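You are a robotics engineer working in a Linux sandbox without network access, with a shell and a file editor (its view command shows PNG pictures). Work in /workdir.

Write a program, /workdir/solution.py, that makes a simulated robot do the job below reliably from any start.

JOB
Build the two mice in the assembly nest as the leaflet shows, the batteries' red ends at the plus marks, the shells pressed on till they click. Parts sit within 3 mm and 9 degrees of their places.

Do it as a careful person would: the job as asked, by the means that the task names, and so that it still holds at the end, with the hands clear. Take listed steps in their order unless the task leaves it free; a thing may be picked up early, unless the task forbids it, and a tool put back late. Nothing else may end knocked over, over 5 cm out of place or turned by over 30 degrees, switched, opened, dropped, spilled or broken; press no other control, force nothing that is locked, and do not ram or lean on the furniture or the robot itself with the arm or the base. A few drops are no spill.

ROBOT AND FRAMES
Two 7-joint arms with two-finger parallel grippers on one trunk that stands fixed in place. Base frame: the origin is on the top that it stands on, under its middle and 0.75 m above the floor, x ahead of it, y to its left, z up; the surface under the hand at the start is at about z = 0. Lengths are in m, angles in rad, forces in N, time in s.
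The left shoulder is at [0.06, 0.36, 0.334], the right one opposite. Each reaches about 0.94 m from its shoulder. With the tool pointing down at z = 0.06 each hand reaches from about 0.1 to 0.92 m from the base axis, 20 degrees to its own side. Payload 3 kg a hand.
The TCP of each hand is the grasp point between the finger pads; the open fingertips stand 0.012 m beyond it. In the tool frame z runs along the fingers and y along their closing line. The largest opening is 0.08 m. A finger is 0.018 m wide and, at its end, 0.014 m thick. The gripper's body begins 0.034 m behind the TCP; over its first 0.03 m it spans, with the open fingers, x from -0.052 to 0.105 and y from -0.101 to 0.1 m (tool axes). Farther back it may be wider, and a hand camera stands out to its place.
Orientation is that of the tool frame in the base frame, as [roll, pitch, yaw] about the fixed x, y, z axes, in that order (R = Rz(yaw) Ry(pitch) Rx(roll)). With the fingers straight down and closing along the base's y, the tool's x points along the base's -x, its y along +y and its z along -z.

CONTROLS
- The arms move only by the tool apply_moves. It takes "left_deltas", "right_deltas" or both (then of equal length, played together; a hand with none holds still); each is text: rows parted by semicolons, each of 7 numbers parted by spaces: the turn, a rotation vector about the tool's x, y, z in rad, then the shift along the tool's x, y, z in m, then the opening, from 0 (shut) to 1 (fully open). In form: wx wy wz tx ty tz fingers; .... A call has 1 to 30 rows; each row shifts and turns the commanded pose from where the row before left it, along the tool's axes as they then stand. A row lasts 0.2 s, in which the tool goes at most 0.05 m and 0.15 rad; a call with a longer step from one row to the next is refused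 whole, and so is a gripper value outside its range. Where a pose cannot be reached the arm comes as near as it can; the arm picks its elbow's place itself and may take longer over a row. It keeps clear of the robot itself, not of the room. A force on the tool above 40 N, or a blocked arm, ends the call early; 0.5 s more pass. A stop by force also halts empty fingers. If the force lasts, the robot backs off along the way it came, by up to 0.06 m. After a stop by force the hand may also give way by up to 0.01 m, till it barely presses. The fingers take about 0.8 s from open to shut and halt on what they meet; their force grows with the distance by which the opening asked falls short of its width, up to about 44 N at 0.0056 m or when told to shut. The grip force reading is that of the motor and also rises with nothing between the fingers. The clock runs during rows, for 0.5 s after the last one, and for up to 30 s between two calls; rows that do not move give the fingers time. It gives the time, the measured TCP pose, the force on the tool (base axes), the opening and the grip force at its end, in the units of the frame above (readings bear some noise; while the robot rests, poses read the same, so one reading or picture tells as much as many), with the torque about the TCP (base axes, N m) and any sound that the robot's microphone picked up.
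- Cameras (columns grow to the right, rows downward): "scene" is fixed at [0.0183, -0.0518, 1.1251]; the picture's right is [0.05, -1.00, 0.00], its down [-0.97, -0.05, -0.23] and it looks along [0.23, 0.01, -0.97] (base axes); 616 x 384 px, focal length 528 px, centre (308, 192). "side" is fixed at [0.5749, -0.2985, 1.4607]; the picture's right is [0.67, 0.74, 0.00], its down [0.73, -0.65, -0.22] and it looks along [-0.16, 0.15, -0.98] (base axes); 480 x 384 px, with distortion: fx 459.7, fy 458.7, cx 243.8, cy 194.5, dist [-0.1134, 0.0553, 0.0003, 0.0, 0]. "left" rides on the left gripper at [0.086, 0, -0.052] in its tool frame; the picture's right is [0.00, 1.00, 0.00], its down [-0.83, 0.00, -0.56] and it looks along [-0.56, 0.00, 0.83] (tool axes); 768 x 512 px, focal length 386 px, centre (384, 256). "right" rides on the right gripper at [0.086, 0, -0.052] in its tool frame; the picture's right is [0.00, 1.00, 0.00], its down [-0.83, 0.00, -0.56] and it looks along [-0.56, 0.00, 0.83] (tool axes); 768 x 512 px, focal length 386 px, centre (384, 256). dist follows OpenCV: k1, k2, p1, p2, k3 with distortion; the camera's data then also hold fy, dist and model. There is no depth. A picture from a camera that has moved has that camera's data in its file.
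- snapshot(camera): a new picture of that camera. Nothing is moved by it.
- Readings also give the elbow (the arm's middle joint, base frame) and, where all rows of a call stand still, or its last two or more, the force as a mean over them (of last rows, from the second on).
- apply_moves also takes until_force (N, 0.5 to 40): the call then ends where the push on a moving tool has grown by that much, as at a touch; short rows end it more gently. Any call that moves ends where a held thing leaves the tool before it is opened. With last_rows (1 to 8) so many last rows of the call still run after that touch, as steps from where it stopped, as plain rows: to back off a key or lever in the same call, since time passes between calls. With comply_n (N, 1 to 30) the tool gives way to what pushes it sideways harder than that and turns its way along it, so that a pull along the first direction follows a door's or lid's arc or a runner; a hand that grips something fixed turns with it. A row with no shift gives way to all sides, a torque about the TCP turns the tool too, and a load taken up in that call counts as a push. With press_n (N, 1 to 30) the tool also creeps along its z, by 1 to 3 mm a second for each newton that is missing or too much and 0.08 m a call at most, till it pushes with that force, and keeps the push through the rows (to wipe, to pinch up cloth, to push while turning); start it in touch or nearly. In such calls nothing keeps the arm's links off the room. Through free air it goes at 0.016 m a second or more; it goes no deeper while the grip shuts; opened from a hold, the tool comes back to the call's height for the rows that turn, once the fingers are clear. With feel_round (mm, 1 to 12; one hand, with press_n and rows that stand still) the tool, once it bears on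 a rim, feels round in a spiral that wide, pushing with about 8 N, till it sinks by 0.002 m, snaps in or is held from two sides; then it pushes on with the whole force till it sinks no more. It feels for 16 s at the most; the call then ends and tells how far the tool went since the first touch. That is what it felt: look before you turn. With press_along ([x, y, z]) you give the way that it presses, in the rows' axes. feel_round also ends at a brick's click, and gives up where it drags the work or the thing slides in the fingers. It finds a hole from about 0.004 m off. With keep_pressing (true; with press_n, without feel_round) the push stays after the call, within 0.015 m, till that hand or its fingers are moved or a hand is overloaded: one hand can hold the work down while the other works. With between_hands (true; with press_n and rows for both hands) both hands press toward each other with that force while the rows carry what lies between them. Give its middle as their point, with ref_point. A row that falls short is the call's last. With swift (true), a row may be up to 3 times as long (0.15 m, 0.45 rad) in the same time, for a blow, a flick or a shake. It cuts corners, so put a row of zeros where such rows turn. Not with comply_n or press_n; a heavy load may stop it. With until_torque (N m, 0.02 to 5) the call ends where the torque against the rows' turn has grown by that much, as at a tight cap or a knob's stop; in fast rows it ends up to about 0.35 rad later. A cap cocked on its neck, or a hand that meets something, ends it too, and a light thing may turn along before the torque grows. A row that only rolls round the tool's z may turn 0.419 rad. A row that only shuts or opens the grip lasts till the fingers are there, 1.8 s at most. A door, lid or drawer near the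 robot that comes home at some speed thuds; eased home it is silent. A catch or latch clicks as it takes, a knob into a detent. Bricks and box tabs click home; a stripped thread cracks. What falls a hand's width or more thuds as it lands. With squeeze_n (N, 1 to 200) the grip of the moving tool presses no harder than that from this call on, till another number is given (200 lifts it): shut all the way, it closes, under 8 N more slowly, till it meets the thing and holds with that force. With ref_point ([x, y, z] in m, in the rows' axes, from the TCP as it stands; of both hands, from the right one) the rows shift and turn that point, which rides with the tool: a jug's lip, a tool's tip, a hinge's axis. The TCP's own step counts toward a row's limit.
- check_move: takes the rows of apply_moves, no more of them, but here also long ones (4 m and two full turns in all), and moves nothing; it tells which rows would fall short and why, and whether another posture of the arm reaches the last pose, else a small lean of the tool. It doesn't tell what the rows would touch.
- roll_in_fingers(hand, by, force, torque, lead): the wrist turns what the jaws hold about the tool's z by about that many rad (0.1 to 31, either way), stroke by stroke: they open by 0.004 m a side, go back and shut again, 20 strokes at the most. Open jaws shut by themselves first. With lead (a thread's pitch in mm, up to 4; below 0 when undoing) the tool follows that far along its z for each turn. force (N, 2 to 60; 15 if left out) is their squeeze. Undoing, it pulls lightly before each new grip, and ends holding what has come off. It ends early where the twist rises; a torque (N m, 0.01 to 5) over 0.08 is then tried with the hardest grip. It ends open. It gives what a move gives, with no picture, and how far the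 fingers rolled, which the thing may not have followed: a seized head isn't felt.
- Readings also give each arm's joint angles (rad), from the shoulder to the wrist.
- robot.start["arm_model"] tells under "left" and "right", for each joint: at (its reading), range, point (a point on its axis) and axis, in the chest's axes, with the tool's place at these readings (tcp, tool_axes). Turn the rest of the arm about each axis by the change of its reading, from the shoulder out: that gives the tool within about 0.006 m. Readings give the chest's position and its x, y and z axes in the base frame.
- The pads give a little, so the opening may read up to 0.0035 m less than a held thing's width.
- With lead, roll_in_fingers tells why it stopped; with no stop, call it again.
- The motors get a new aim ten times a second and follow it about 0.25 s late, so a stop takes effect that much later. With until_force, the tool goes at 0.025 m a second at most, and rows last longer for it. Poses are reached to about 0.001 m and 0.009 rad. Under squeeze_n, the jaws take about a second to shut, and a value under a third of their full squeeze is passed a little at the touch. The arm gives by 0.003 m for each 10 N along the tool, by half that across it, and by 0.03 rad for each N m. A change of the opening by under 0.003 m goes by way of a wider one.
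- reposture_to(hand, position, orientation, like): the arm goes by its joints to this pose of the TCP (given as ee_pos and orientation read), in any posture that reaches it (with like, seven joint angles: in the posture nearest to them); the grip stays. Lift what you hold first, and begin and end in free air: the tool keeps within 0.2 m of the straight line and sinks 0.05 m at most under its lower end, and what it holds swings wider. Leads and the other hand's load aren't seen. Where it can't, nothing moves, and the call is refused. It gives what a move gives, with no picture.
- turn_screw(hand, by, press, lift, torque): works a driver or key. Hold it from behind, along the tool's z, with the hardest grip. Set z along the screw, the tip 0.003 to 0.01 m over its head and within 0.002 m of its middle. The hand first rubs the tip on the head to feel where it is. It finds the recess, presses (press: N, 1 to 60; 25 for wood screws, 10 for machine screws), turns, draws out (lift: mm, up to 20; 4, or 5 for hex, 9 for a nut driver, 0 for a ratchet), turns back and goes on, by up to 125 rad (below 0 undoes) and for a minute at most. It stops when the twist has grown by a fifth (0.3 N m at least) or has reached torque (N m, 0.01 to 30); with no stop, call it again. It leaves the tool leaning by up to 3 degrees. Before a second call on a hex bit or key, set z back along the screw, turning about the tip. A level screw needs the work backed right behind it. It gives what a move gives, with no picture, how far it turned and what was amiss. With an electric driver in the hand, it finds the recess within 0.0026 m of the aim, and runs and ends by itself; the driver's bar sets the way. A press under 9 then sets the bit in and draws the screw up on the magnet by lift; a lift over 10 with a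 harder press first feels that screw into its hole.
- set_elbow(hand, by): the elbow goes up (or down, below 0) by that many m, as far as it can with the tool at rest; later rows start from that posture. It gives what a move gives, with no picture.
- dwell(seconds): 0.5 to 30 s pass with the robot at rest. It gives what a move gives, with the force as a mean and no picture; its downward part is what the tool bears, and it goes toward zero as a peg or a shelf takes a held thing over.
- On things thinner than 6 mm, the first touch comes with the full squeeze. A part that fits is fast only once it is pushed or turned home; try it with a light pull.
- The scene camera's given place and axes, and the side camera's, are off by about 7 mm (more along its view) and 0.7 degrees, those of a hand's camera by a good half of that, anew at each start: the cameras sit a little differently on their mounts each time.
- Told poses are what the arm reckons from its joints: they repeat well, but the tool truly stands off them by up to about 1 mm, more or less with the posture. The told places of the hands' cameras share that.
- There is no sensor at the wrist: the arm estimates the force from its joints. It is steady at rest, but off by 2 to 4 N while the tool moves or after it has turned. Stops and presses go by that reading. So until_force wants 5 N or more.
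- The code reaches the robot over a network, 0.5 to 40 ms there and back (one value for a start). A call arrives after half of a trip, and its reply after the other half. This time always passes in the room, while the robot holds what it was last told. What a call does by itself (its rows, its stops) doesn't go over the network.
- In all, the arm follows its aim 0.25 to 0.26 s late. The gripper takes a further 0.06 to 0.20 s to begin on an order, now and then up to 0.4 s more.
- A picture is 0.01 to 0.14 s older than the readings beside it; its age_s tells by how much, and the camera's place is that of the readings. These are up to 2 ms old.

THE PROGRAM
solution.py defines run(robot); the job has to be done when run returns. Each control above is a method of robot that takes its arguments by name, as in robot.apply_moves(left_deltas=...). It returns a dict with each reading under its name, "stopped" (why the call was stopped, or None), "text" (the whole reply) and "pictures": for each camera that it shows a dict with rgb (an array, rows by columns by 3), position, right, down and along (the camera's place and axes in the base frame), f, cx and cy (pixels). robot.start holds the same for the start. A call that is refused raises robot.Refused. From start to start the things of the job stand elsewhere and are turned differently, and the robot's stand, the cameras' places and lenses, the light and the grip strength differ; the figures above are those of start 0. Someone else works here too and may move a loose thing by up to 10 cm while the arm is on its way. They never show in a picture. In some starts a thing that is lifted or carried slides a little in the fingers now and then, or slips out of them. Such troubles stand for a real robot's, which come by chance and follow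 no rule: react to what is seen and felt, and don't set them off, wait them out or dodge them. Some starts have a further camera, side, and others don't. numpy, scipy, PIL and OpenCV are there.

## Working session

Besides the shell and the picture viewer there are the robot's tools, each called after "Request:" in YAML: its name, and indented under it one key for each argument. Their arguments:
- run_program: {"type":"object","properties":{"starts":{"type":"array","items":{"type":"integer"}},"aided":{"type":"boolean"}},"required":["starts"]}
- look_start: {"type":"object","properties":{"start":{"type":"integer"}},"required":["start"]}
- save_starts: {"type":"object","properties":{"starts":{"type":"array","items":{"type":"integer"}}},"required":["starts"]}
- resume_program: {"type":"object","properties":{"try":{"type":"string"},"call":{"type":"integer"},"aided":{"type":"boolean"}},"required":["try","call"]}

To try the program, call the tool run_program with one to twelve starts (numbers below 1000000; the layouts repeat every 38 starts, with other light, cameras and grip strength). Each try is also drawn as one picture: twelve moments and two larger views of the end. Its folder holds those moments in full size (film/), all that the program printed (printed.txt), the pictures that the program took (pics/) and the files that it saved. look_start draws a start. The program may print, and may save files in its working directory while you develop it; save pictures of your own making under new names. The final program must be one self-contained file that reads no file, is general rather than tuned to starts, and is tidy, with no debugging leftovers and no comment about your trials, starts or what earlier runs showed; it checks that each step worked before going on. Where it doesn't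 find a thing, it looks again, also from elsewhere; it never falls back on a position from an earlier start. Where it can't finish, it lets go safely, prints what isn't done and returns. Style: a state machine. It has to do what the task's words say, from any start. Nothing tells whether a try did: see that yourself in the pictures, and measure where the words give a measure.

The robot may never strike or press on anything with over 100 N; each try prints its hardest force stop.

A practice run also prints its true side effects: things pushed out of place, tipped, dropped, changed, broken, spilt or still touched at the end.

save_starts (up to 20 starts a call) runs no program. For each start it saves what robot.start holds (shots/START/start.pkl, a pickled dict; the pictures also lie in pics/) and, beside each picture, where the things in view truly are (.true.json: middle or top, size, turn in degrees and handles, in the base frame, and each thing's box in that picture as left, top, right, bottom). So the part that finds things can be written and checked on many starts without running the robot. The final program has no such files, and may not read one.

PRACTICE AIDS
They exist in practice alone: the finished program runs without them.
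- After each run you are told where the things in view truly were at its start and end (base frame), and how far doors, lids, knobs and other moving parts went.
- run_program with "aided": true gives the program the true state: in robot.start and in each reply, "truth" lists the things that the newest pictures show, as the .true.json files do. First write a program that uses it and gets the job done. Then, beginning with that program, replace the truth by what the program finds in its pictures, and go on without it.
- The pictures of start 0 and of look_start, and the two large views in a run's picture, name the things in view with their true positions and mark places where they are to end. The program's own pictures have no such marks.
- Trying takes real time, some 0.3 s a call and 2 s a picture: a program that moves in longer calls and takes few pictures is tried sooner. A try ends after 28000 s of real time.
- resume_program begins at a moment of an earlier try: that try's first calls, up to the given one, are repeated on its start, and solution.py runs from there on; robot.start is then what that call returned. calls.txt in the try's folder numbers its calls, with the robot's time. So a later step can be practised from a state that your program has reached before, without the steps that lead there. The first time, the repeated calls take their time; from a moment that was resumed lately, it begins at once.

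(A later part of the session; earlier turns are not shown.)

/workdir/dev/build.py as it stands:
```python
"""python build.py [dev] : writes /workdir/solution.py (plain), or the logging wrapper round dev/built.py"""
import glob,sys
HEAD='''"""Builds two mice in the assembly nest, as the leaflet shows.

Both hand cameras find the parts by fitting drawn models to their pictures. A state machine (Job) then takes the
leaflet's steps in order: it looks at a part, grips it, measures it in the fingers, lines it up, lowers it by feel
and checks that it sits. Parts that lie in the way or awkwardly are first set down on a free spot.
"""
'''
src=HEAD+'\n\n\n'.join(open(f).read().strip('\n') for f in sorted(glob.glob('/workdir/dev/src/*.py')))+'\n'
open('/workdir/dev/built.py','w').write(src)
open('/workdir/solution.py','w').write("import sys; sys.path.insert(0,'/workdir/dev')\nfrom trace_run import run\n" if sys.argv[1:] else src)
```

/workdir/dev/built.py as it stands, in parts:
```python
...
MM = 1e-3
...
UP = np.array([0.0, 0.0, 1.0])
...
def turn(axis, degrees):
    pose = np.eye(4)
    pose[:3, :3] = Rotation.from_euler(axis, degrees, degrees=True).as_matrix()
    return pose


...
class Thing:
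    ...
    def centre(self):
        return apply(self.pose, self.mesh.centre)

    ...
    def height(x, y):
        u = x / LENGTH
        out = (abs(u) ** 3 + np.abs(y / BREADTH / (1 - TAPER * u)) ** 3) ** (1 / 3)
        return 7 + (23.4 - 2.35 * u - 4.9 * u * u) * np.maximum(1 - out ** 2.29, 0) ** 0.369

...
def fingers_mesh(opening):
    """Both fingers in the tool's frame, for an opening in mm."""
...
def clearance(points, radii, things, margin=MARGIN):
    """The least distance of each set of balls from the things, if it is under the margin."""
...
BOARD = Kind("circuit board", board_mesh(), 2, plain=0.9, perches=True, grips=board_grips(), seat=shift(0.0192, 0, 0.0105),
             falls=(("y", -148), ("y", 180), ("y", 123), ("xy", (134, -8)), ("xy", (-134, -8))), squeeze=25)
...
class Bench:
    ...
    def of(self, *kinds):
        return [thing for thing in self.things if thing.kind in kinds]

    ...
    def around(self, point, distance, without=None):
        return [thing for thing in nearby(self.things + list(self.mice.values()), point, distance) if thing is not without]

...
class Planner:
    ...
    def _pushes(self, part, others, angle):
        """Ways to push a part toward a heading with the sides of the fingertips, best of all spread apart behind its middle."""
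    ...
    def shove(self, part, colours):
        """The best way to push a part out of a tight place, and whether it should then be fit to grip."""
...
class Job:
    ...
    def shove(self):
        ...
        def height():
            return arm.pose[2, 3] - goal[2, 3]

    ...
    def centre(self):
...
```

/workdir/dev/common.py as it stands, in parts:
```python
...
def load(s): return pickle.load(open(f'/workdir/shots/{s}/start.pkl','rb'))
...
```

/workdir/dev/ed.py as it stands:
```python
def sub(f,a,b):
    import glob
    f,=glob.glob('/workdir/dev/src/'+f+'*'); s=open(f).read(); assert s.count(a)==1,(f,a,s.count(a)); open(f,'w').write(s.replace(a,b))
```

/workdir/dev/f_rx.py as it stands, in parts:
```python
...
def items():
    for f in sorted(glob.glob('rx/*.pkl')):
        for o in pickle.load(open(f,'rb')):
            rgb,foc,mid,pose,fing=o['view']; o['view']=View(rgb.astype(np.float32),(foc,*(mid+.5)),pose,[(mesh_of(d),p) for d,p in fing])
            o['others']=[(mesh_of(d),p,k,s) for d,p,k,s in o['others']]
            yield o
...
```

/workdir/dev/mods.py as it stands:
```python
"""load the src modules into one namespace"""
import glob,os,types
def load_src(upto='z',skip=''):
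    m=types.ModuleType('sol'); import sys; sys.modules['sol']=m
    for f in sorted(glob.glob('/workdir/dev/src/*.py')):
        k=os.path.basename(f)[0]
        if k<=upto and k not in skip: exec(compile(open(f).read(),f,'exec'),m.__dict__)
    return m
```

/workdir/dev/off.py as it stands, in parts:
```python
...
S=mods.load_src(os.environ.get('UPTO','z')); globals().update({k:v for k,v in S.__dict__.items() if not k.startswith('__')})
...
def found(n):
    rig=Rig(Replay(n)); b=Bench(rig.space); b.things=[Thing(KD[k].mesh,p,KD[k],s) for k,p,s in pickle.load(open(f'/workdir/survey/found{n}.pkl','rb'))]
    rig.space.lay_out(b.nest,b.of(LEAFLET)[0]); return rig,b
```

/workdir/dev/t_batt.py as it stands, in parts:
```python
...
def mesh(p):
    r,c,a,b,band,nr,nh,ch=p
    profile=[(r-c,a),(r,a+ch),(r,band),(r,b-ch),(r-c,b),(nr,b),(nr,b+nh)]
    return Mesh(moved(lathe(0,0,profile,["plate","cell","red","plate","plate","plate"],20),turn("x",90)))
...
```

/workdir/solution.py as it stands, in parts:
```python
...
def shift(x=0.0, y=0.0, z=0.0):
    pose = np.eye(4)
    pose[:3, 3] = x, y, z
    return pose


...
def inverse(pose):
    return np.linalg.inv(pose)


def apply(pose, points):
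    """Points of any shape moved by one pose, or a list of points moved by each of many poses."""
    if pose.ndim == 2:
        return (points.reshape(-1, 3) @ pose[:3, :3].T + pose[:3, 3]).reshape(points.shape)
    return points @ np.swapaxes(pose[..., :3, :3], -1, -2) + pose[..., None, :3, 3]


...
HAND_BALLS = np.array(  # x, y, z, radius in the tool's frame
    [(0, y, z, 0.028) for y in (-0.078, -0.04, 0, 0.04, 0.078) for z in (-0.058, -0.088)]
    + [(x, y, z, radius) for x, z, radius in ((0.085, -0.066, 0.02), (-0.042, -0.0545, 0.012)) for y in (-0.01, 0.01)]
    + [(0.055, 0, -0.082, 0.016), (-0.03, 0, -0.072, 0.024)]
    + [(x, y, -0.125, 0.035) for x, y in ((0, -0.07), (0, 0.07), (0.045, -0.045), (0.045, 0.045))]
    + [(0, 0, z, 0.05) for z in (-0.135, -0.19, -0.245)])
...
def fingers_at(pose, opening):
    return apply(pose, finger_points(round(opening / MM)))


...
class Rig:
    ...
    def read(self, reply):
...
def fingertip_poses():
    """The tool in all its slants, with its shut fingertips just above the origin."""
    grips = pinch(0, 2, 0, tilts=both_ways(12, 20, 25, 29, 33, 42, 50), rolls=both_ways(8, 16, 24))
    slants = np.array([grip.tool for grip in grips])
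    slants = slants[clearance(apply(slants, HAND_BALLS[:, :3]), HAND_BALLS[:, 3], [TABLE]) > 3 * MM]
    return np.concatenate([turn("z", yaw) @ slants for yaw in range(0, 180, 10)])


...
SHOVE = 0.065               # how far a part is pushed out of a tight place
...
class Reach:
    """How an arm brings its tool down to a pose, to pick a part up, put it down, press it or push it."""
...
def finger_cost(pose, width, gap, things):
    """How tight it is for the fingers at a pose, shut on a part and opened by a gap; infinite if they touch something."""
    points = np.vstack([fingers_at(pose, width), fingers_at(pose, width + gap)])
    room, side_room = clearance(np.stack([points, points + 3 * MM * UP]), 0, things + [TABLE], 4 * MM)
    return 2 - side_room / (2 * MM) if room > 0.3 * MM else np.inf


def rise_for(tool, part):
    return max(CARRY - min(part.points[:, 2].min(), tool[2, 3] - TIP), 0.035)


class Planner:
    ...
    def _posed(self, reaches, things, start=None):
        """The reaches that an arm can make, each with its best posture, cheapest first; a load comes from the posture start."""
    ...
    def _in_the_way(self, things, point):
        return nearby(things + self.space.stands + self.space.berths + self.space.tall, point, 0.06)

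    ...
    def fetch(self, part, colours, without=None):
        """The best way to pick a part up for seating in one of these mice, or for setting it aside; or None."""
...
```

```bash
cd /workdir/runs; grep -n -B12 -A28 "SHOVE" 038_start2047/trace.txt | cut -c1-220 | head -120; echo ======; grep -n -B4 -A12 "SHOVE" 034_start413/trace.txt | cut -c1-220 | head -80;  echo ======; grep -n -B4 -A12 "SHOVE" 029_start71/trace.txt | cut -c1-220 | head -60
```

```text
89-LOWER call 140 t 386 circuit board
90-   lowered [0.4 0.3 0.4 0.  0.1 0.1] []
91-RELEASE call 142 t 395 circuit board
92-CHECK call 144 t 397 circuit board
93-   refit blue base [ 0.3 -0.2 -0.2 -0.1  0.2 -0.1] 0.71 pic 30 
94-   refit circuit board [ 0.  -0.1 -0.4  0.1  0.2 -0.1] 0.70 pic 30 
95->> The blue mouse has its circuit board.
96-CHOOSE call 147 t 402 
97-EXAMINE call 147 t 402 circuit board
98-   found circuit board 1.37 pic 31
99-PLAN call 152 t 411 circuit board
100-   shove left [-32.5  56.3   0. ] [209.9 383.   17.6] [-0.2 -0.3 -0.9] 0.0
101:SHOVE call 152 t 413 circuit board
102-EXAMINE call 163 t 433 circuit board
103-   found circuit board 1.39 pic 32
104->> Setback in EXAMINE: the circuit board seems to lie elsewhere
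105-RECOVER call 170 t 449 circuit board
106-CHOOSE call 171 t 451 
107-EXAMINE call 171 t 452 circuit board
108-   found circuit board 1.37 pic 33
109-PLAN call 173 t 459 circuit board
110-   shove left [ 11.3 -64.    0. ] [188.7 431.4  17.6] [-0.3  0.2 -0.9] 0.0
111:SHOVE call 173 t 478 circuit board
112-EXAMINE call 185 t 504 circuit board
113-   found holder 0.97; circuit board 1.39; wheel 1.11 pic 34
114-PLAN call 190 t 520 circuit board
115->> Setback in PLAN: there is no way to grip the circuit board
116-RECOVER call 190 t 535 circuit board
117-CHOOSE call 191 t 544 
118-EXAMINE call 191 t 544 circuit board
119-   found circuit board 1.36 pic 35
120-PLAN call 193 t 561 circuit board
121->> Setback in PLAN: there is no way to grip the circuit board
122-RECOVER call 193 t 592 circuit board
123-CHOOSE call 194 t 601 
124-EXAMINE call 194 t 602 circuit board
125-   found circuit board 1.36 pic 36
126-PLAN call 196 t 611 circuit board
127->> Setback in PLAN: there is no way to grip the circuit board
128-RECOVER call 196 t 632 circuit board
129-CHOOSE call 197 t 643 
130-EXAMINE call 197 t 644 circuit board
131-   found circuit board 1.38 pic 37
132-PLAN call 199 t 652 circuit board
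133->> Setback in PLAN: there is no way to grip the circuit board
134-RECOVER call 199 t 669 circuit board
135-CHOOSE call 200 t 675 
136-EXAMINE call 200 t 676 circuit board
137-   found circuit board 1.35 pic 38
138-PLAN call 202 t 686 circuit board
139->> Setback in PLAN: there is no way to grip the circuit board
======
107-EXAMINE call 151 t 451 circuit board
108-   found circuit board 1.34 pic 33
109-PLAN call 156 t 464 circuit board
110-   shove left [-32.5  56.3   0. ] [209.6 383.   17.6] [-0.2 -0.3 -0.9] 0.0
111:SHOVE call 156 t 466 circuit board
112-   REFUSED reposture_to left [337. 515. 157.] it found no way there; nothing moved
113-EXAMINE call 169 t 494 circuit board
114-   found circuit board 1.38 pic 34
115->> Setback in EXAMINE: the circuit board seems to lie elsewhere
116-RECOVER call 176 t 511 circuit board
117-CHOOSE call 177 t 514 
118-EXAMINE call 177 t 514 circuit board
119-   found circuit board 1.35 pic 35
120-PLAN call 181 t 528 circuit board
121-   shove left [-32.5  56.3   0. ] [204.9 383.4  16.5] [-0.2 -0.3 -0.9] 0.0
122:SHOVE call 181 t 534 circuit board
123-EXAMINE call 192 t 565 circuit board
124-   found circuit board 1.39 pic 36
125-PLAN call 198 t 582 circuit board
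126-   shove left [-11.3  64.    0. ] [172.6 430.8  17.9] [-0.7 -0.2 -0.7] 0.0
127:SHOVE call 198 t 592 circuit board
128-   REFUSED reposture_to left [173. 431.  90.] it found no way there; nothing moved
129-EXAMINE call 212 t 627 circuit board
130-   found circuit board 1.45 pic 37
131-PLAN call 217 t 639 circuit board
132-   pick left grip 151 cost 2.8 total 9.4 gap 12 [137.6 501.1   8.6] ['white'] [-1.   0.  -0.1  2.9 -0.   1.1 -0. ] truth-est [-0.6 -0.1  0.4] tilt 0/0
133-GRASP call 217 t 640 circuit board
134-   refit circuit board [ 0.2  0.3 -0.  -0.   0.  -0. ] 0.75 pic 38 truth-est [-0.3  0.1  0.4] tilt 0/0
135-INSPECT call 224 t 656 circuit board
136-   grip [-0.  -0.   0.3] [-0. -0.  0.] moved 0.3 score 0.64 w 9.6 pic 39 truth-est [-0.3 -0.5  0.1] tilt 0/0
137-   put None cost 1.4 [476.8 427.9  22.5] [-1.   0.6  0.7  2.1 -0.   1.3  0.5]
138-ALIGN call 225 t 658 circuit board
139-   call 229 apply_moves stopped in row 5 (left hand): the held thing left the tool; the commanded pose is now the measured one None
======
96-EXAMINE call 146 t 466 circuit board
97-   found circuit board 1.34 pic 31
98-PLAN call 151 t 476 circuit board
99-   shove left [-11.3  64.    0. ] [202.7 364.7  16.6] [-0.2 -0.3 -0.9] 0.0
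100:SHOVE call 151 t 483 circuit board
101-   REFUSED reposture_to left [203. 365.  89.] it found no way there; nothing moved
102-EXAMINE call 166 t 506 circuit board
103-   found holder 1.27; circuit board 1.37; wheel 1.09 pic 32
104-PLAN call 171 t 521 circuit board
105-   shove left [-32.5  56.3   0. ] [204.3 396.1  16.5] [-0.1 -0.3 -0.9] 0.0
106:SHOVE call 171 t 532 circuit board
107-EXAMINE call 183 t 553 circuit board
108-   REFUSED reposture_to left [131. 703. 201.] it found no way there; nothing moved
109-   found holder 0.96; circuit board 1.42; wheel 1.01 pic 33
110-PLAN call 189 t 567 circuit board
111-   shove left [-32.5  56.3   0. ] [181.8 438.3  18.7] [-0.5 -0.3 -0.8] 0.0
112:SHOVE call 189 t 572 circuit board
113-   REFUSED reposture_to left [182. 438.  91.] it found no way there; nothing moved
114-EXAMINE call 204 t 597 circuit board
115-   found circuit board 1.38 pic 34
116-PLAN call 208 t 608 circuit board
117-   shove left [-11.3  64.    0. ] [178.3 423.2  17.9] [-0.7 -0.2 -0.7] 0.0
118:SHOVE call 208 t 619 circuit board
119-   REFUSED reposture_to left [178. 423.  90.] it found no way there; nothing moved
120-EXAMINE call 219 t 639 circuit board
121-   found circuit board 1.40 pic 35
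122-PLAN call 222 t 648 circuit board
123-   pick left grip 151 cost 2.8 total 10.5 gap 12 [149.3 459.2   8.5] ['white'] [-0.7 -0.  -0.3  3.   0.1  1.1  0.1] truth-est [-0.3 -0.2  0.5] tilt 0/0
124-GRASP call 222 t 650 circuit board
125-   refit circuit board [-0.3 -0.3 -0.   0.   0.  -0.2] 0.77 pic 36 truth-est [-0.8 -0.3  0.5] tilt 0/0
126-INSPECT call 232 t 669 circuit board
127-   grip [ 0.1 -0.1  0.1] [ 0.  -0.   0.4] moved 0.3 score 0.66 w 9.7 pic 37 truth-est [-0.6  0.   0.3] tilt 0/0
128-   put None cost 1.5 [476.7 427.7  22.2] [-0.8  0.6  0.5  2.1  0.1  1.3  0.5]
129-ALIGN call 233 t 674 circuit board
130-   grip [-0.1  0.   0.1] [ 0.1 -0.2  0. ] moved 0.2 score 0.65 w 9.7 pic 38 truth-est [ 0.2  0.2 -0.3] tilt 0/0
```

```bash
cd /workdir/runs; python - <<'E'
import pickle,numpy as np
np.set_printoptions(suppress=True,precision=4,linewidth=200)
d=pickle.load(open('038_start2047/rec.pkl','rb'))
calls=d[1] if isinstance(d,tuple) else d['calls'] if isinstance(d,dict) else d
print(type(d),len(calls))
for k in list(range(156,164))+list(range(179,186)):
    c=calls[k]; r=c[2]
    print(k+1,c[0],{a:(b if not isinstance(b,str) else len(b.split(';'))) for a,b in c[1].items() if a not in('like','orientation')}, np.array(r['left_ee_pos']),np.array(r['left_orientation']),np.array(r['left_force']),r['stopped'])
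E
```

```text
<class 'tuple'> 235
157 reposture_to {'hand': 1, 'position': [0.4730411072015025, 0.6307101837628505, 0.2212923915640055]} [0.4727 0.6309 0.2216] [ 2.651 -0.423  1.604] [ 0.9 -1.7  0.9] None
158 reposture_to {'hand': 1, 'position': [0.20985247691453346, 0.3830270235711126, 0.08961257477459951]} [0.2091 0.3832 0.0898] [2.857 0.199 0.112] [ 0.2  0.  -1.4] None
159 apply_moves {'left_deltas': 5, 'until_force': 10} [0.2096 0.3833 0.0471] [2.855 0.201 0.113] [-0.7  0.7  1.4] None
160 apply_moves {'left_deltas': 10, 'until_force': 7} [0.2094 0.3825 0.0176] [2.855 0.201 0.113] [ 1.6 -1.4 -0.4] None
161 apply_moves {'left_deltas': 19, 'until_force': 10} [0.1768 0.4401 0.0179] [2.855 0.201 0.113] [-1.5  1.4 -0.2] None
162 apply_moves {'left_deltas': 2, 'until_force': 8} [0.1786 0.4367 0.0176] [2.855 0.201 0.113] [ 0.8 -2.   0.2] None
163 apply_moves {'left_deltas': 6} [0.179  0.4363 0.0836] [2.855 0.201 0.113] [ 1.9 -0.7 -0.2] None
164 reposture_to {'hand': 1, 'position': [0.41984904229755626, 0.5653215141517519, 0.14526634637928842]} [0.4196 0.5659 0.1447] [ 3.004 -0.367  0.7  ] [ 1.4 -2.   0.2] None
180 reposture_to {'hand': 1, 'position': [0.1887427396421181, 0.43136689414932455, 0.08975704458678455]} [0.1886 0.4322 0.0901] [-2.852  0.195  0.412] [-1.8 -1.4  5.4] None
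181 apply_moves {'left_deltas': 5, 'until_force': 10} [0.1885 0.4316 0.0477] [-2.852  0.197  0.408] [-0.2 -0.2  0. ] None
182 apply_moves {'left_deltas': 10, 'until_force': 7} [0.1883 0.4319 0.018 ] [-2.85   0.197  0.408] [-0.2  0.3  0.9] None
183 apply_moves {'left_deltas': 19, 'until_force': 10} [0.1925 0.4062 0.0191] [-2.855  0.206  0.407] [0.9 0.6 0.5] None
184 apply_moves {'left_deltas': 2, 'until_force': 8} [0.1919 0.4103 0.0187] [-2.855  0.206  0.408] [-0.8 -2.2  1. ] None
185 apply_moves {'left_deltas': 6} [0.1917 0.41   0.0829] [-2.856  0.202  0.407] [-0.1 -0.4 -1.1] None
186 reposture_to {'hand': 1, 'position': [0.5756492097538983, 0.5582951576763403, 0.38837021811446915]} [0.5749 0.5585 0.3884] [-2.192 -0.208 -0.998] [-0.4  0.2 -2.2] None
```

```bash
cd /workdir/dev; cat > t_33d.py <<'E'
from off import *
import itertools,time,pickle,off as S,sys
rig,b=found(33); P=Planner(rig.space,b)
t=min(b.of(BOARD),key=lambda t:np.linalg.norm(t.centre[:2]-(.178,.399)))
print('initial',t.centre,np.degrees(np.arctan2(t.pose[1,0],t.pose[0,0])))
F=pickle.load(open('../runs/038_start2047/fits.pkl','rb'))
for f in F:
    if f[0]>=31 and f[0]<=40 and 'found' in f[1]: print(f[0],f[2],f[4][:3,3]*1e3,np.degrees(np.arctan2(f[4][1,0],f[4][0,0])).round(1))
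print([(o.kind.name,(o.pose[:3,3]*1e3).round(),np.degrees(np.arctan2(o.pose[1,0],o.pose[0,0])).round(1)) for o in b.around(t.centre,.15,t)])
t.pose=[f[4] for f in F if f[0]==35 and f[2]=='circuit board'][0]
others=b.around(t.centre,.3,t)
walls, points = rig.space.fixed + rig.space.tall, t.points + 2 * MM * UP
start = clearance(points, 0, others + walls, 0.003)
print('start',start)
for L in (0.065,0.035):
  S.S.SHOVE=L
  for angle in range(0,360,10):
    way = turn("z", angle)[:3, 0] * L
    ok=clearance(points + np.array([0.33, 0.67, 1.2])[:, None, None] * way, 0, others + walls).min()>=start
    if not ok: continue
    T=time.time(); r=P._pushes(t,others,angle)
    print(L,angle,len(r),r and ('%.1f'%r[0].cost,r[0].pose[:3,3]*1e3,r[0].pose[:3,2],r[0].gap),'%.1fs'%(time.time()-T))
E
timeout 150 python t_33d.py
```

```text
initial [0.18 0.4  0.01] 155.42016770444326
31 circuit board [178.1  398.64   0.03] 155.6
32 circuit board [174.78 400.46  -0.03] 157.7
33 circuit board [174.62 400.1   -0.06] 157.7
34 holder [280.35 385.42  -0.15] 0.2
34 circuit board [175.01 397.77   0.02] 157.5
34 wheel [280.55 385.13  25.65] 0.2
35 circuit board [174.43 397.51  -0.  ] 157.4
36 circuit board [174.71 397.25  -0.06] 157.3
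37 circuit board [174.55 397.4   -0.1 ] 157.3
38 circuit board [174.44 397.44  -0.13] 157.3
39 circuit board [174.55 397.24  -0.15] 157.3
40 circuit board [174.63 397.37  -0.19] 157.3
[('nest', array([363., 141.,   0.]), np.float64(0.1)), ('holder', array([278., 385.,  -0.]), np.float64(-0.0)), ('white base', array([221., 555.,   0.]), np.float64(-96.1)), ('wheel', array([278., 386.,  26.]), np.float64(-0.2)), ('battery', array([184., 236.,   5.]), np.float64(158.8))]
start 0.003
0.065 60 0 [] 1.1s
0.065 70 0 [] 0.2s
0.065 80 0 [] 0.1s
0.065 90 0 [] 0.1s
0.065 100 0 [] 0.2s
0.065 110 1 ('7.7', array([202.66, 374.19,  16.54]), array([-0.18, -0.32, -0.93]), np.float64(0.0)) 0.4s
0.065 120 0 [] 0.4s
0.065 130 0 [] 0.3s
0.065 140 0 [] 0.2s
0.065 250 0 [] 0.3s
0.065 260 0 [] 0.4s
0.065 270 0 [] 0.2s
0.065 280 0 [] 0.3s
0.065 290 0 [] 0.5s
0.035 40 0 [] 0.3s
0.035 50 0 [] 0.1s
0.035 60 0 [] 0.1s
0.035 70 0 [] 0.2s
0.035 80 0 [] 0.1s
0.035 90 0 [] 0.1s
0.035 100 0 [] 0.2s
0.035 110 0 [] 0.4s
0.035 120 0 [] 0.5s
0.035 130 0 [] 0.5s
0.035 140 0 [] 0.5s
0.035 250 0 [] 0.3s
0.035 260 0 [] 0.4s
0.035 270 0 [] 0.7s
0.035 280 0 [] 0.7s
0.035 290 0 [] 0.7s
0.035 300 0 [] 0.5s
0.035 310 0 [] 0.7s
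0.035 320 0 [] 0.4s
```

```bash
cd /workdir/dev; cp -r src src_bak12; cat > e1.py <<'E'
from ed import sub
sub('i_','''        poses = frame @ poses
        balls, room = apply(poses, HAND_BALLS[:, :3]), np.full(len(poses), 0.01)
        for share, thing in itertools.product((0, 1, 0.5), close + self.space.fixed):
            free = room > 0
            room[free] = np.minimum(room[free], clearance(balls[free] + share * push[:3, 3], HAND_BALLS[:, 3], [thing], 0.01))
        steps, reaches = np.arange(0.03, -0.04, -0.002)[:, None, None] * way, []
        order = [k for k in np.argsort(costs - 400 * room) if room[k] > 0]
''','''        poses = frame @ poses
        order = self._roomiest(poses, costs, push, close)
        steps, reaches = np.arange(0.03, -0.04, -0.002)[:, None, None] * way, []
''')
sub('i_','''    def _pushes(self, part, others, angle):''','''    def _roomiest(self, poses, costs, push, things):
        """The numbers of the poses from which the hand has room for a level motion, best first."""
        balls, room = apply(poses, HAND_BALLS[:, :3]), np.full(len(poses), 0.01)
        for share, thing in itertools.product((0, 1, 0.5), things + self.space.fixed):
            free = room > 0
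            room[free] = np.minimum(room[free], clearance(balls[free] + share * push[:3, 3], HAND_BALLS[:, 3], [thing], 0.01))
        return [k for k in np.argsort(costs - 400 * room) if room[k] > 0]

    def _drags(self, part, others, angle):
        """Ways to draw a part toward a heading with the shut fingertips bearing lightly on top of it."""
        close, push = self._in_the_way(others, part.centre), shift(*turn("z", angle)[:3, 0] * SHOVE)
        spots = part.centre + 0.35 * part.mesh.radius * np.array([(0, 0, 0), (1, 0, 0), (-1, 0, 0), (0, 1, 0), (0, -1, 0)])
        poses = np.concatenate([shift(*spot) @ fingertip_poses() for spot in spots])
        costs = 1 + poses[:, 2, 2] + np.repeat([0, 1, 1, 1, 1], len(fingertip_poses()))
        steps, reaches = np.arange(part.mesh.radius, -part.centre[2], -0.5 * MM)[:, None, None] * UP, []
        for k in self._roomiest(poses, costs, push, close)[:120]:
            touching = clearance(fingers_at(poses[k], 0) + steps, 0, [part], 0.002) < 0
            pose = shift(*steps[touching.argmax(), 0] - 1.2 * MM * UP) @ poses[k]
            cost = max(finger_cost(shift(*push[:3, 3] * share) @ pose, 0, 0, close) for share in (0, 0.5, 1))
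            if touching.any() and np.isfinite(cost):
                reaches += [Reach(arm, pose, rise_for(pose, part), cost + costs[k] + self.spoilt[arm, angle], 0, push=push)
                            for arm in self.space.arms]
        return self._posed(reaches, others)

    def _pushes(self, part, others, angle):''')
E
python e1.py; cat > t_33e.py <<'E'
from off import *
import itertools,time,pickle,off as S,sys
rig,b=found(33); P=Planner(rig.space,b)
t=min(b.of(BOARD),key=lambda t:np.linalg.norm(t.centre[:2]-(.178,.399)))
F=pickle.load(open('../runs/038_start2047/fits.pkl','rb'))
for pic in (31,35):
  t.pose=[f[4] for f in F if f[0]==pic and f[2]=='circuit board'][0]
  others=b.around(t.centre,.3,t)
  for angle in (60,80,100,120,140,260,280):
    T=time.time(); r=P._drags(t,others,angle)
    if r:
        pts=fingers_at(r[0].pose,0); low=pts[pts[:,2].argmin()]
        d=np.array([clearance(p[None],0,[t],.004) for p in pts]); c=apply(inverse(t.pose),pts[d.argmin()])
    print(pic,angle,len(r),r and ('%.1f'%r[0].cost,r[0].pose[:3,3]*1e3,r[0].pose[:3,2],'low',low*1e3,'contact',c*1e3, bool(P.fetch(replace(t,pose=r[0].push@t.pose),['white'],t))),'%.1fs'%(time.time()-T))
E
timeout 150 python t_33e.py; sed -n 757,792p ../solution.py
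```

```text
31 60 4 ('3.6', array([181.31, 401.38,  24.58]), array([-0.7 ,  0.04, -0.71]), 'low', array([183.59, 411.44,   8.02]), 'contact', array([ 5.53, -4.2 , 14.3 ]), True) 3.4s
31 80 5 ('3.8', array([180.67, 401.26,  29.03]), array([-0.69, -0.35, -0.64]), 'low', array([173.48, 411.92,  14.36]), 'contact', array([ 4.28, -5.42, 15.51]), True) 2.9s
31 100 4 ('3.8', array([180.67, 401.26,  29.03]), array([-0.69, -0.35, -0.64]), 'low', array([173.48, 411.92,  14.36]), 'contact', array([ 4.28, -5.42, 15.51]), True) 3.1s
31 120 9 ('2.2', array([179.98, 403.15,  29.78]), array([-0.66, -0.43, -0.62]), 'low', array([173.53, 411.78,  13.51]), 'contact', array([ 4.34, -5.48, 15.65]), True) 4.4s
31 140 0 [] 0.4s
31 260 0 [] 0.4s
31 280 0 [] 0.7s
35 60 4 ('3.7', array([177.64, 400.23,  24.54]), array([-0.7 ,  0.04, -0.71]), 'low', array([179.92, 410.29,   7.98]), 'contact', array([ 5.4 , -4.38, 14.29]), True) 3.0s
35 80 3 ('3.9', array([176.99, 410.06,  27.  ]), array([-0.69, -0.35, -0.64]), 'low', array([169.81, 420.72,  12.33]), 'contact', array([ 4.23, -5.72, 15.87]), True) 2.8s
35 100 4 ('3.9', array([176.99, 410.06,  27.  ]), array([-0.69, -0.35, -0.64]), 'low', array([169.81, 420.72,  12.33]), 'contact', array([ 4.23, -5.72, 15.87]), True) 4.0s
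35 120 3 ('3.9', array([176.99, 410.06,  27.  ]), array([-0.69, -0.35, -0.64]), 'low', array([169.81, 420.72,  12.33]), 'contact', array([ 4.23, -5.72, 15.87]), False) 2.6s
35 140 0 [] 0.2s
35 260 0 [] 0.3s
35 280 0 [] 0.3s


def clearance(points, radii, things, margin=MARGIN):
    """The least distance of each set of balls from the things, if it is under the margin."""
    room, columns = np.full(points.shape[:-1], np.inf), points.reshape(-1, 3).T
    for thing in things:
        mesh = thing.mesh
        local = thing.pose[:3, :3].T @ columns - (thing.pose[:3, 3] @ thing.pose[:3, :3])[:, None]
        near = np.maximum(mesh.low[:, None] - local, local - mesh.high[:, None]).max(0).reshape(room.shape) - radii < margin
        if near.any():
            spots = np.vstack([local[:, near.ravel()], np.ones(near.sum())])
            room[near] = np.minimum(room[near], np.min([(planes @ spots).max(0) for planes in mesh.hulls], axis=0))
    return np.minimum((room - radii).min(-1), margin)


def ball_gap(centres, radii, other_centres, other_radii):
    squares = (dot(centres, centres)[..., None] + dot(other_centres, other_centres)[..., None, :]
               - 2 * centres @ np.swapaxes(other_centres, -1, -2))
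    return (np.sqrt(np.abs(squares)) - radii[:, None] - other_radii).min((-1, -2))


def corners(mesh):
    return np.array(list(itertools.product(*zip(mesh.low, mesh.high))))


@functools.cache
def finger_points(opening):
    mesh = fingers_mesh(opening)
    points = np.vstack([np.linspace(a, b, int(np.linalg.norm(b - a) / 0.003) + 2) for a, b in mesh.points[mesh.edges]])
    return np.unique(points[points[:, 2] > -0.036].round(4), axis=0)


def fingers_at(pose, opening):
    return apply(pose, finger_points(round(opening / MM)))
```

```bash
cd /workdir/dev; rm -rf src_drag; cp -r src src_drag; cp src_bak12/*.py src/; cat > e1.py <<'E'
from ed import sub
sub('i_','''    def _pushes(self, part, others, angle):
        """Ways to push a part toward a heading with the sides of the fingertips, best of all spread apart behind its middle."""
        frame = shift(*part.centre[:2], max(part.points[:, 2].min(), 0)) @ turn("z", angle)
        outline, way = apply(inverse(frame), part.points), frame[:3, 0]
''','''    def _pushes(self, part, others, angle, height):
        """Ways to push a part toward a heading with the sides of the fingertips, at a share of its height.

        Best of all they stand spread apart behind its middle.
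        """
        points = part.points
        floor = max(points[:, 2].min(), 0) + height * np.ptp(points[:, 2])
        points = points[points[:, 2] > floor - MM]
        frame = shift(*(points.min(0) + points.max(0))[:2] / 2, floor) @ turn("z", angle)
        outline, way = apply(inverse(frame), points), frame[:3, 0]
''')
E
python e1.py; cat > t_33e.py <<'E'
from off import *
import itertools,time,pickle,off as S,sys
rig,b=found(33); P=Planner(rig.space,b)
t=min(b.of(BOARD),key=lambda t:np.linalg.norm(t.centre[:2]-(.178,.399)))
print(t.mesh.high)
F=pickle.load(open('../runs/038_start2047/fits.pkl','rb'))
for pic in (31,35):
 for h in (float(sys.argv[1]),):
  t.pose=[f[4] for f in F if f[0]==pic and f[2]=='circuit board'][0]
  others=b.around(t.centre,.3,t)
  for angle in (60,80,100,120,140,260,280):
    T=time.time(); r=P._pushes(t,others,angle,h)
    if r:
        pts=fingers_at(r[0].pose,r[0].gap); low=pts[pts[:,2].argmin()]
    print(pic,h,angle,len(r),r and ('%.1f'%r[0].cost,r[0].pose[:3,3]*1e3,r[0].pose[:3,2],'low',low*1e3,r[0].gap, bool(P.fetch(replace(t,pose=r[0].push@t.pose),['white'],t))),'%.1fs'%(time.time()-T))
E
for h in 0.15 0.3 0.5 0.65; do timeout 100 python t_33e.py $h > /tmp/o$h.txt & done; wait; cat /tmp/o0.*.txt
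```

```text
[0.02 0.02 0.02]
31 0.15 60 0 [] 3.3s
31 0.15 80 0 [] 1.1s
31 0.15 100 0 [] 1.7s
31 0.15 120 0 [] 1.7s
31 0.15 140 0 [] 1.9s
31 0.15 260 0 [] 0.9s
31 0.15 280 0 [] 1.8s
35 0.15 60 0 [] 0.7s
35 0.15 80 0 [] 0.6s
35 0.15 100 0 [] 1.3s
35 0.15 120 0 [] 2.5s
35 0.15 140 0 [] 1.0s
35 0.15 260 0 [] 0.5s
35 0.15 280 0 [] 0.9s
[0.02 0.02 0.02]
31 0.3 60 0 [] 3.4s
31 0.3 80 1 ('6.6', array([182.  , 379.35,  22.98]), array([-0.68,  0.16, -0.71]), 'low', array([185.99, 388.86,   6.42]), np.float64(0.0), True) 4.5s
31 0.3 100 0 [] 2.0s
31 0.3 120 0 [] 2.3s
31 0.3 140 0 [] 2.1s
31 0.3 260 0 [] 0.7s
31 0.3 280 0 [] 2.3s
35 0.3 60 0 [] 0.6s
35 0.3 80 0 [] 0.6s
35 0.3 100 0 [] 1.3s
35 0.3 120 0 [] 1.1s
35 0.3 140 0 [] 0.7s
35 0.3 260 0 [] 0.7s
35 0.3 280 0 [] 0.6s
[0.02 0.02 0.02]
31 0.5 60 0 [] 3.8s
31 0.5 80 0 [] 1.0s
31 0.5 100 0 [] 1.0s
31 0.5 120 0 [] 1.9s
31 0.5 140 0 [] 0.9s
31 0.5 260 0 [] 0.8s
31 0.5 280 0 [] 0.8s
35 0.5 60 0 [] 1.1s
35 0.5 80 0 [] 0.6s
35 0.5 100 0 [] 0.8s
35 0.5 120 0 [] 2.5s
35 0.5 140 0 [] 1.1s
35 0.5 260 0 [] 0.6s
35 0.5 280 0 [] 0.8s
[0.02 0.02 0.02]
31 0.65 60 0 [] 3.3s
31 0.65 80 0 [] 1.1s
31 0.65 100 0 [] 1.8s
31 0.65 120 1 ('6.0', array([185.96, 390.59,  28.65]), array([-0.66, -0.43, -0.62]), 'low', array([179.51, 399.23,  12.39]), np.float64(0.0), True) 6.8s
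31 0.65 140 0 [] 0.8s
31 0.65 260 0 [] 0.8s
31 0.65 280 0 [] 0.9s
35 0.65 60 0 [] 0.9s
35 0.65 80 0 [] 0.6s
35 0.65 100 0 [] 1.1s
35 0.65 120 1 ('6.5', array([184.68, 390.55,  28.68]), array([-0.66, -0.43, -0.62]), 'low', array([178.23, 399.18,  12.42]), np.float64(0.0), False) 2.6s
35 0.65 140 0 [] 0.4s
35 0.65 260 0 [] 0.3s
35 0.65 280 0 [] 0.7s
```

```bash
cd /workdir/dev; cp src_drag/*.py src/; cat > e1.py <<'E'
from ed import sub
sub('i_','''        costs = 1 + poses[:, 2, 2] + np.repeat([0, 1, 1, 1, 1], len(fingertip_poses()))
        steps, reaches = np.arange(part.mesh.radius, -part.centre[2], -0.5 * MM)[:, None, None] * UP, []
        for k in self._roomiest(poses, costs, push, close)[:120]:
            touching = clearance(fingers_at(poses[k], 0) + steps, 0, [part], 0.002) < 0
            pose = shift(*steps[touching.argmax(), 0] - 1.2 * MM * UP) @ poses[k]
''','''        costs = 1 + poses[:, 2, 2] + np.repeat([0, 1, 1, 1, 1], len(fingertip_poses()))
        skin = apply(part.pose, part.mesh.skin)
        skin, rises, reaches = skin[skin[:, 2] > part.centre[2]], np.arange(part.mesh.radius, -4 * MM, -0.4 * MM), []
        for k in self._roomiest(poses, costs, push, close)[:120]:
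            touching = clearance(skin - rises[:, None, None] * UP, 0, [Thing(fingers_mesh(0), poses[k])], MM) < 0
            pose = shift(z=rises[touching.argmax()] - 1.2 * MM) @ poses[k]
''')
sub('i_','''        fallback = None
        for _, angle in sorted(headings, reverse=True):
            for reach in self._pushes(part, others, angle)[:1]:
                if self.fetch(replace(part, pose=reach.push @ part.pose), colours, part):
                    return reach, True
                fallback = fallback or reach
        return fallback, False
''','''        fallback = None
        for ways in (self._pushes,) if part.kind.round else (self._pushes, self._drags):
            for _, angle in sorted(headings, reverse=True):
                for reach in ways(part, others, angle)[:1]:
                    if self.fetch(replace(part, pose=reach.push @ part.pose), colours, part):
                        return reach, True
                    fallback = fallback or reach
            if fallback:
                break
        return fallback, False
''')
sub('i_','"""The best way to push a part out of a tight place, and','"""The best way to push or else draw a part out of a tight place, and')
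E
python e1.py; cat > t_33e.py <<'E'
from off import *
import itertools,time,pickle,off as S,sys
rig,b=found(33); P=Planner(rig.space,b)
t=min(b.of(BOARD),key=lambda t:np.linalg.norm(t.centre[:2]-(.178,.399)))
print(t.mesh.high*1e3,len(t.mesh.skin))
F=pickle.load(open('../runs/038_start2047/fits.pkl','rb'))
pic=int(sys.argv[1])
t.pose=[f[4] for f in F if f[0]==pic and f[2]=='circuit board'][0]
others=b.around(t.centre,.3,t)
def show(r):
    pts=fingers_at(r.pose,0); low=pts[pts[:,2].argmin()]; sk=apply(t.pose,t.mesh.skin)
    d=clearance(sk[:,None],0,[Thing(fingers_mesh(0),r.pose)],.004)
    return '%.1f'%r.cost,r.pose[:3,3]*1e3,r.pose[:3,2],'low',low*1e3,'contact',t.mesh.skin[d.argmin()]*1e3,'%.1f'%(d.min()*1e3),'in tool',apply(inverse(r.pose),sk[d.argmin()])*1e3,r.push[:3,3]*1e3
if len(sys.argv)>2:
    T=time.time(); r,ok=P.shove(t,['white']); print('shove',pic,ok,r and show(r),time.time()-T)
else:
  for angle in (60,80,100,120):
    T=time.time(); r=P._drags(t,others,angle)
    print(pic,angle,len(r),r and show(r[0]),'%.1fs'%(time.time()-T))
E
(timeout 100 python t_33e.py 35 > /tmp/p1.txt 2>&1 & timeout 100 python t_33e.py 35 s > /tmp/p2.txt 2>&1 & timeout 100 python t_33e.py 33 s > /tmp/p3.txt 2>&1 & timeout 100 python t_33e.py 31 s > /tmp/p4.txt 2>&1 & wait); cat /tmp/p[1-4].txt
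```

```text
[20.4  17.85 17.  ] 10848
35 60 6 ('3.5', array([177.64, 400.23,  28.74]), array([-0.7 ,  0.04, -0.71]), 'low', array([179.92, 410.29,  12.18]), 'contact', array([ 3.11, -7.09, 17.  ]), '-1.1', 'in tool', array([-3.27,  6.6 , 10.91]), array([32.5 , 56.29,  0.  ])) 7.9s
35 80 7 ('3.8', array([177.64, 400.23,  28.74]), array([-0.7 ,  0.04, -0.71]), 'low', array([179.92, 410.29,  12.18]), 'contact', array([ 3.11, -7.09, 17.  ]), '-1.1', 'in tool', array([-3.27,  6.6 , 10.91]), array([11.29, 64.01,  0.  ])) 5.3s
35 100 6 ('3.9', array([176.99, 410.06,  27.6 ]), array([-0.69, -0.35, -0.64]), 'low', array([169.81, 420.72,  12.93]), 'contact', array([ 3.11, -7.09, 17.  ]), '-1.2', 'in tool', array([-5.69, -2.13, 10.3 ]), array([-11.29,  64.01,   0.  ])) 3.7s
35 120 6 ('3.9', array([176.99, 410.06,  27.6 ]), array([-0.69, -0.35, -0.64]), 'low', array([169.81, 420.72,  12.93]), 'contact', array([ 3.11, -7.09, 17.  ]), '-1.2', 'in tool', array([-5.69, -2.13, 10.3 ]), array([-32.5 ,  56.29,   0.  ])) 2.1s
[20.4  17.85 17.  ] 10848
shove 35 True ('3.8', array([177.64, 400.23,  28.74]), array([-0.7 ,  0.04, -0.71]), 'low', array([179.92, 410.29,  12.18]), 'contact', array([ 3.11, -7.09, 17.  ]), '-1.1', 'in tool', array([-3.27,  6.6 , 10.91]), array([11.29, 64.01,  0.  ])) 15.916016101837158
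[20.4  17.85 17.  ] 10848
shove 33 True ('3.1', array([177.19, 412.64,  27.54]), array([-0.69, -0.35, -0.64]), 'low', array([170.  , 423.31,  12.87]), 'contact', array([ 3.11, -7.09, 17.  ]), '-1.2', 'in tool', array([-5.65, -2.13, 10.33]), array([11.29, 64.01,  0.  ])) 17.29039764404297
[20.4  17.85 17.  ] 10848
shove 31 True ('6.9', array([209.85, 383.03,  17.58]), array([-0.16, -0.3 , -0.94]), 'low', array([210.42, 393.61,   1.33]), 'contact', array([-20.4 ,  -3.95,   1.33]), '2.4', 'in tool', array([ -6.78, -16.6 ,  13.81]), array([-32.5 ,  56.29,   0.  ])) 10.500056743621826
```

```bash
cd /workdir/dev; python build.py; cd ..; diff dev/plain_038.py solution.py; python -c "
import ast,sys
s=open('solution.py').read(); ast.parse(s); print(max(map(len,s.splitlines())), [w for w in ('open(','pickle','truth','trace','import dbg','debug') if w in s])
import solution"; python -m pyflakes solution.py 2>&1 | head; cp solution.py dev/plain_039.py; head -22 solution.py
```

```text
1897a1898,1922
>     def _roomiest(self, poses, costs, push, things):
>         """The numbers of the poses from which the hand has room for a level motion, best first."""
>         balls, room = apply(poses, HAND_BALLS[:, :3]), np.full(len(poses), 0.01)
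>         for share, thing in itertools.product((0, 1, 0.5), things + self.space.fixed):
>             free = room > 0
>             room[free] = np.minimum(room[free], clearance(balls[free] + share * push[:3, 3], HAND_BALLS[:, 3], [thing], 0.01))
>         return [k for k in np.argsort(costs - 400 * room) if room[k] > 0]
> 
>     def _drags(self, part, others, angle):
>         """Ways to draw a part toward a heading with the shut fingertips bearing lightly on top of it."""
>         close, push = self._in_the_way(others, part.centre), shift(*turn("z", angle)[:3, 0] * SHOVE)
>         spots = part.centre + 0.35 * part.mesh.radius * np.array([(0, 0, 0), (1, 0, 0), (-1, 0, 0), (0, 1, 0), (0, -1, 0)])
>         poses = np.concatenate([shift(*spot) @ fingertip_poses() for spot in spots])
>         costs = 1 + poses[:, 2, 2] + np.repeat([0, 1, 1, 1, 1], len(fingertip_poses()))
>         skin = apply(part.pose, part.mesh.skin)
>         skin, rises, reaches = skin[skin[:, 2] > part.centre[2]], np.arange(part.mesh.radius, -4 * MM, -0.4 * MM), []
>         for k in self._roomiest(poses, costs, push, close)[:120]:
>             touching = clearance(skin - rises[:, None, None] * UP, 0, [Thing(fingers_mesh(0), poses[k])], MM) < 0
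>             pose = shift(z=rises[touching.argmax()] - 1.2 * MM) @ poses[k]
>             cost = max(finger_cost(shift(*push[:3, 3] * share) @ pose, 0, 0, close) for share in (0, 0.5, 1))
>             if touching.any() and np.isfinite(cost):
>                 reaches += [Reach(arm, pose, rise_for(pose, part), cost + costs[k] + self.spoilt[arm, angle], 0, push=push)
>                             for arm in self.space.arms]
>         return self._posed(reaches, others)
> 
1908,1911c1933
<         balls, room = apply(poses, HAND_BALLS[:, :3]), np.full(len(poses), 0.01)
<         for share, thing in itertools.product((0, 1, 0.5), close + self.space.fixed):
<             free = room > 0
<             room[free] = np.minimum(room[free], clearance(balls[free] + share * push[:3, 3], HAND_BALLS[:, 3], [thing], 0.01))
---
>         order = self._roomiest(poses, costs, push, close)
1913d1934
<         order = [k for k in np.argsort(costs - 400 * room) if room[k] > 0]
1926c1947
<         """The best way to push a part out of a tight place, and whether it should then be fit to grip."""
---
>         """The best way to push or else draw a part out of a tight place, and whether it should then be fit to grip."""
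1937,1941c1958,1965
<         for _, angle in sorted(headings, reverse=True):
<             for reach in self._pushes(part, others, angle)[:1]:
<                 if self.fetch(replace(part, pose=reach.push @ part.pose), colours, part):
<                     return reach, True
<                 fallback = fallback or reach
---
>         for ways in (self._pushes,) if part.kind.round else (self._pushes, self._drags):
>             for _, angle in sorted(headings, reverse=True):
>                 for reach in ways(part, others, angle)[:1]:
>                     if self.fetch(replace(part, pose=reach.push @ part.pose), colours, part):
>                         return reach, True
>                     fallback = fallback or reach
>             if fallback:
>                 break
130 ['trace']
python3.13: No module named pyflakes
"""Builds two mice in the assembly nest, as the leaflet shows.

Both hand cameras find the parts by fitting drawn models to their pictures. A state machine (Job) then takes the
leaflet's steps in order: it looks at a part, grips it, measures it in the fingers, lines it up, lowers it by feel
and checks that it sits. Parts that lie in the way or awkwardly are first set down on a free spot.
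"""
import bisect
import copy
import functools
import itertools
from collections import Counter
from dataclasses import dataclass, replace
from enum import Enum, auto

import cv2
import numpy as np
from scipy import ndimage
from scipy.spatial import ConvexHull
from scipy.spatial.transform import Rotation

MM = 1e-3
DEG = np.pi / 180
```

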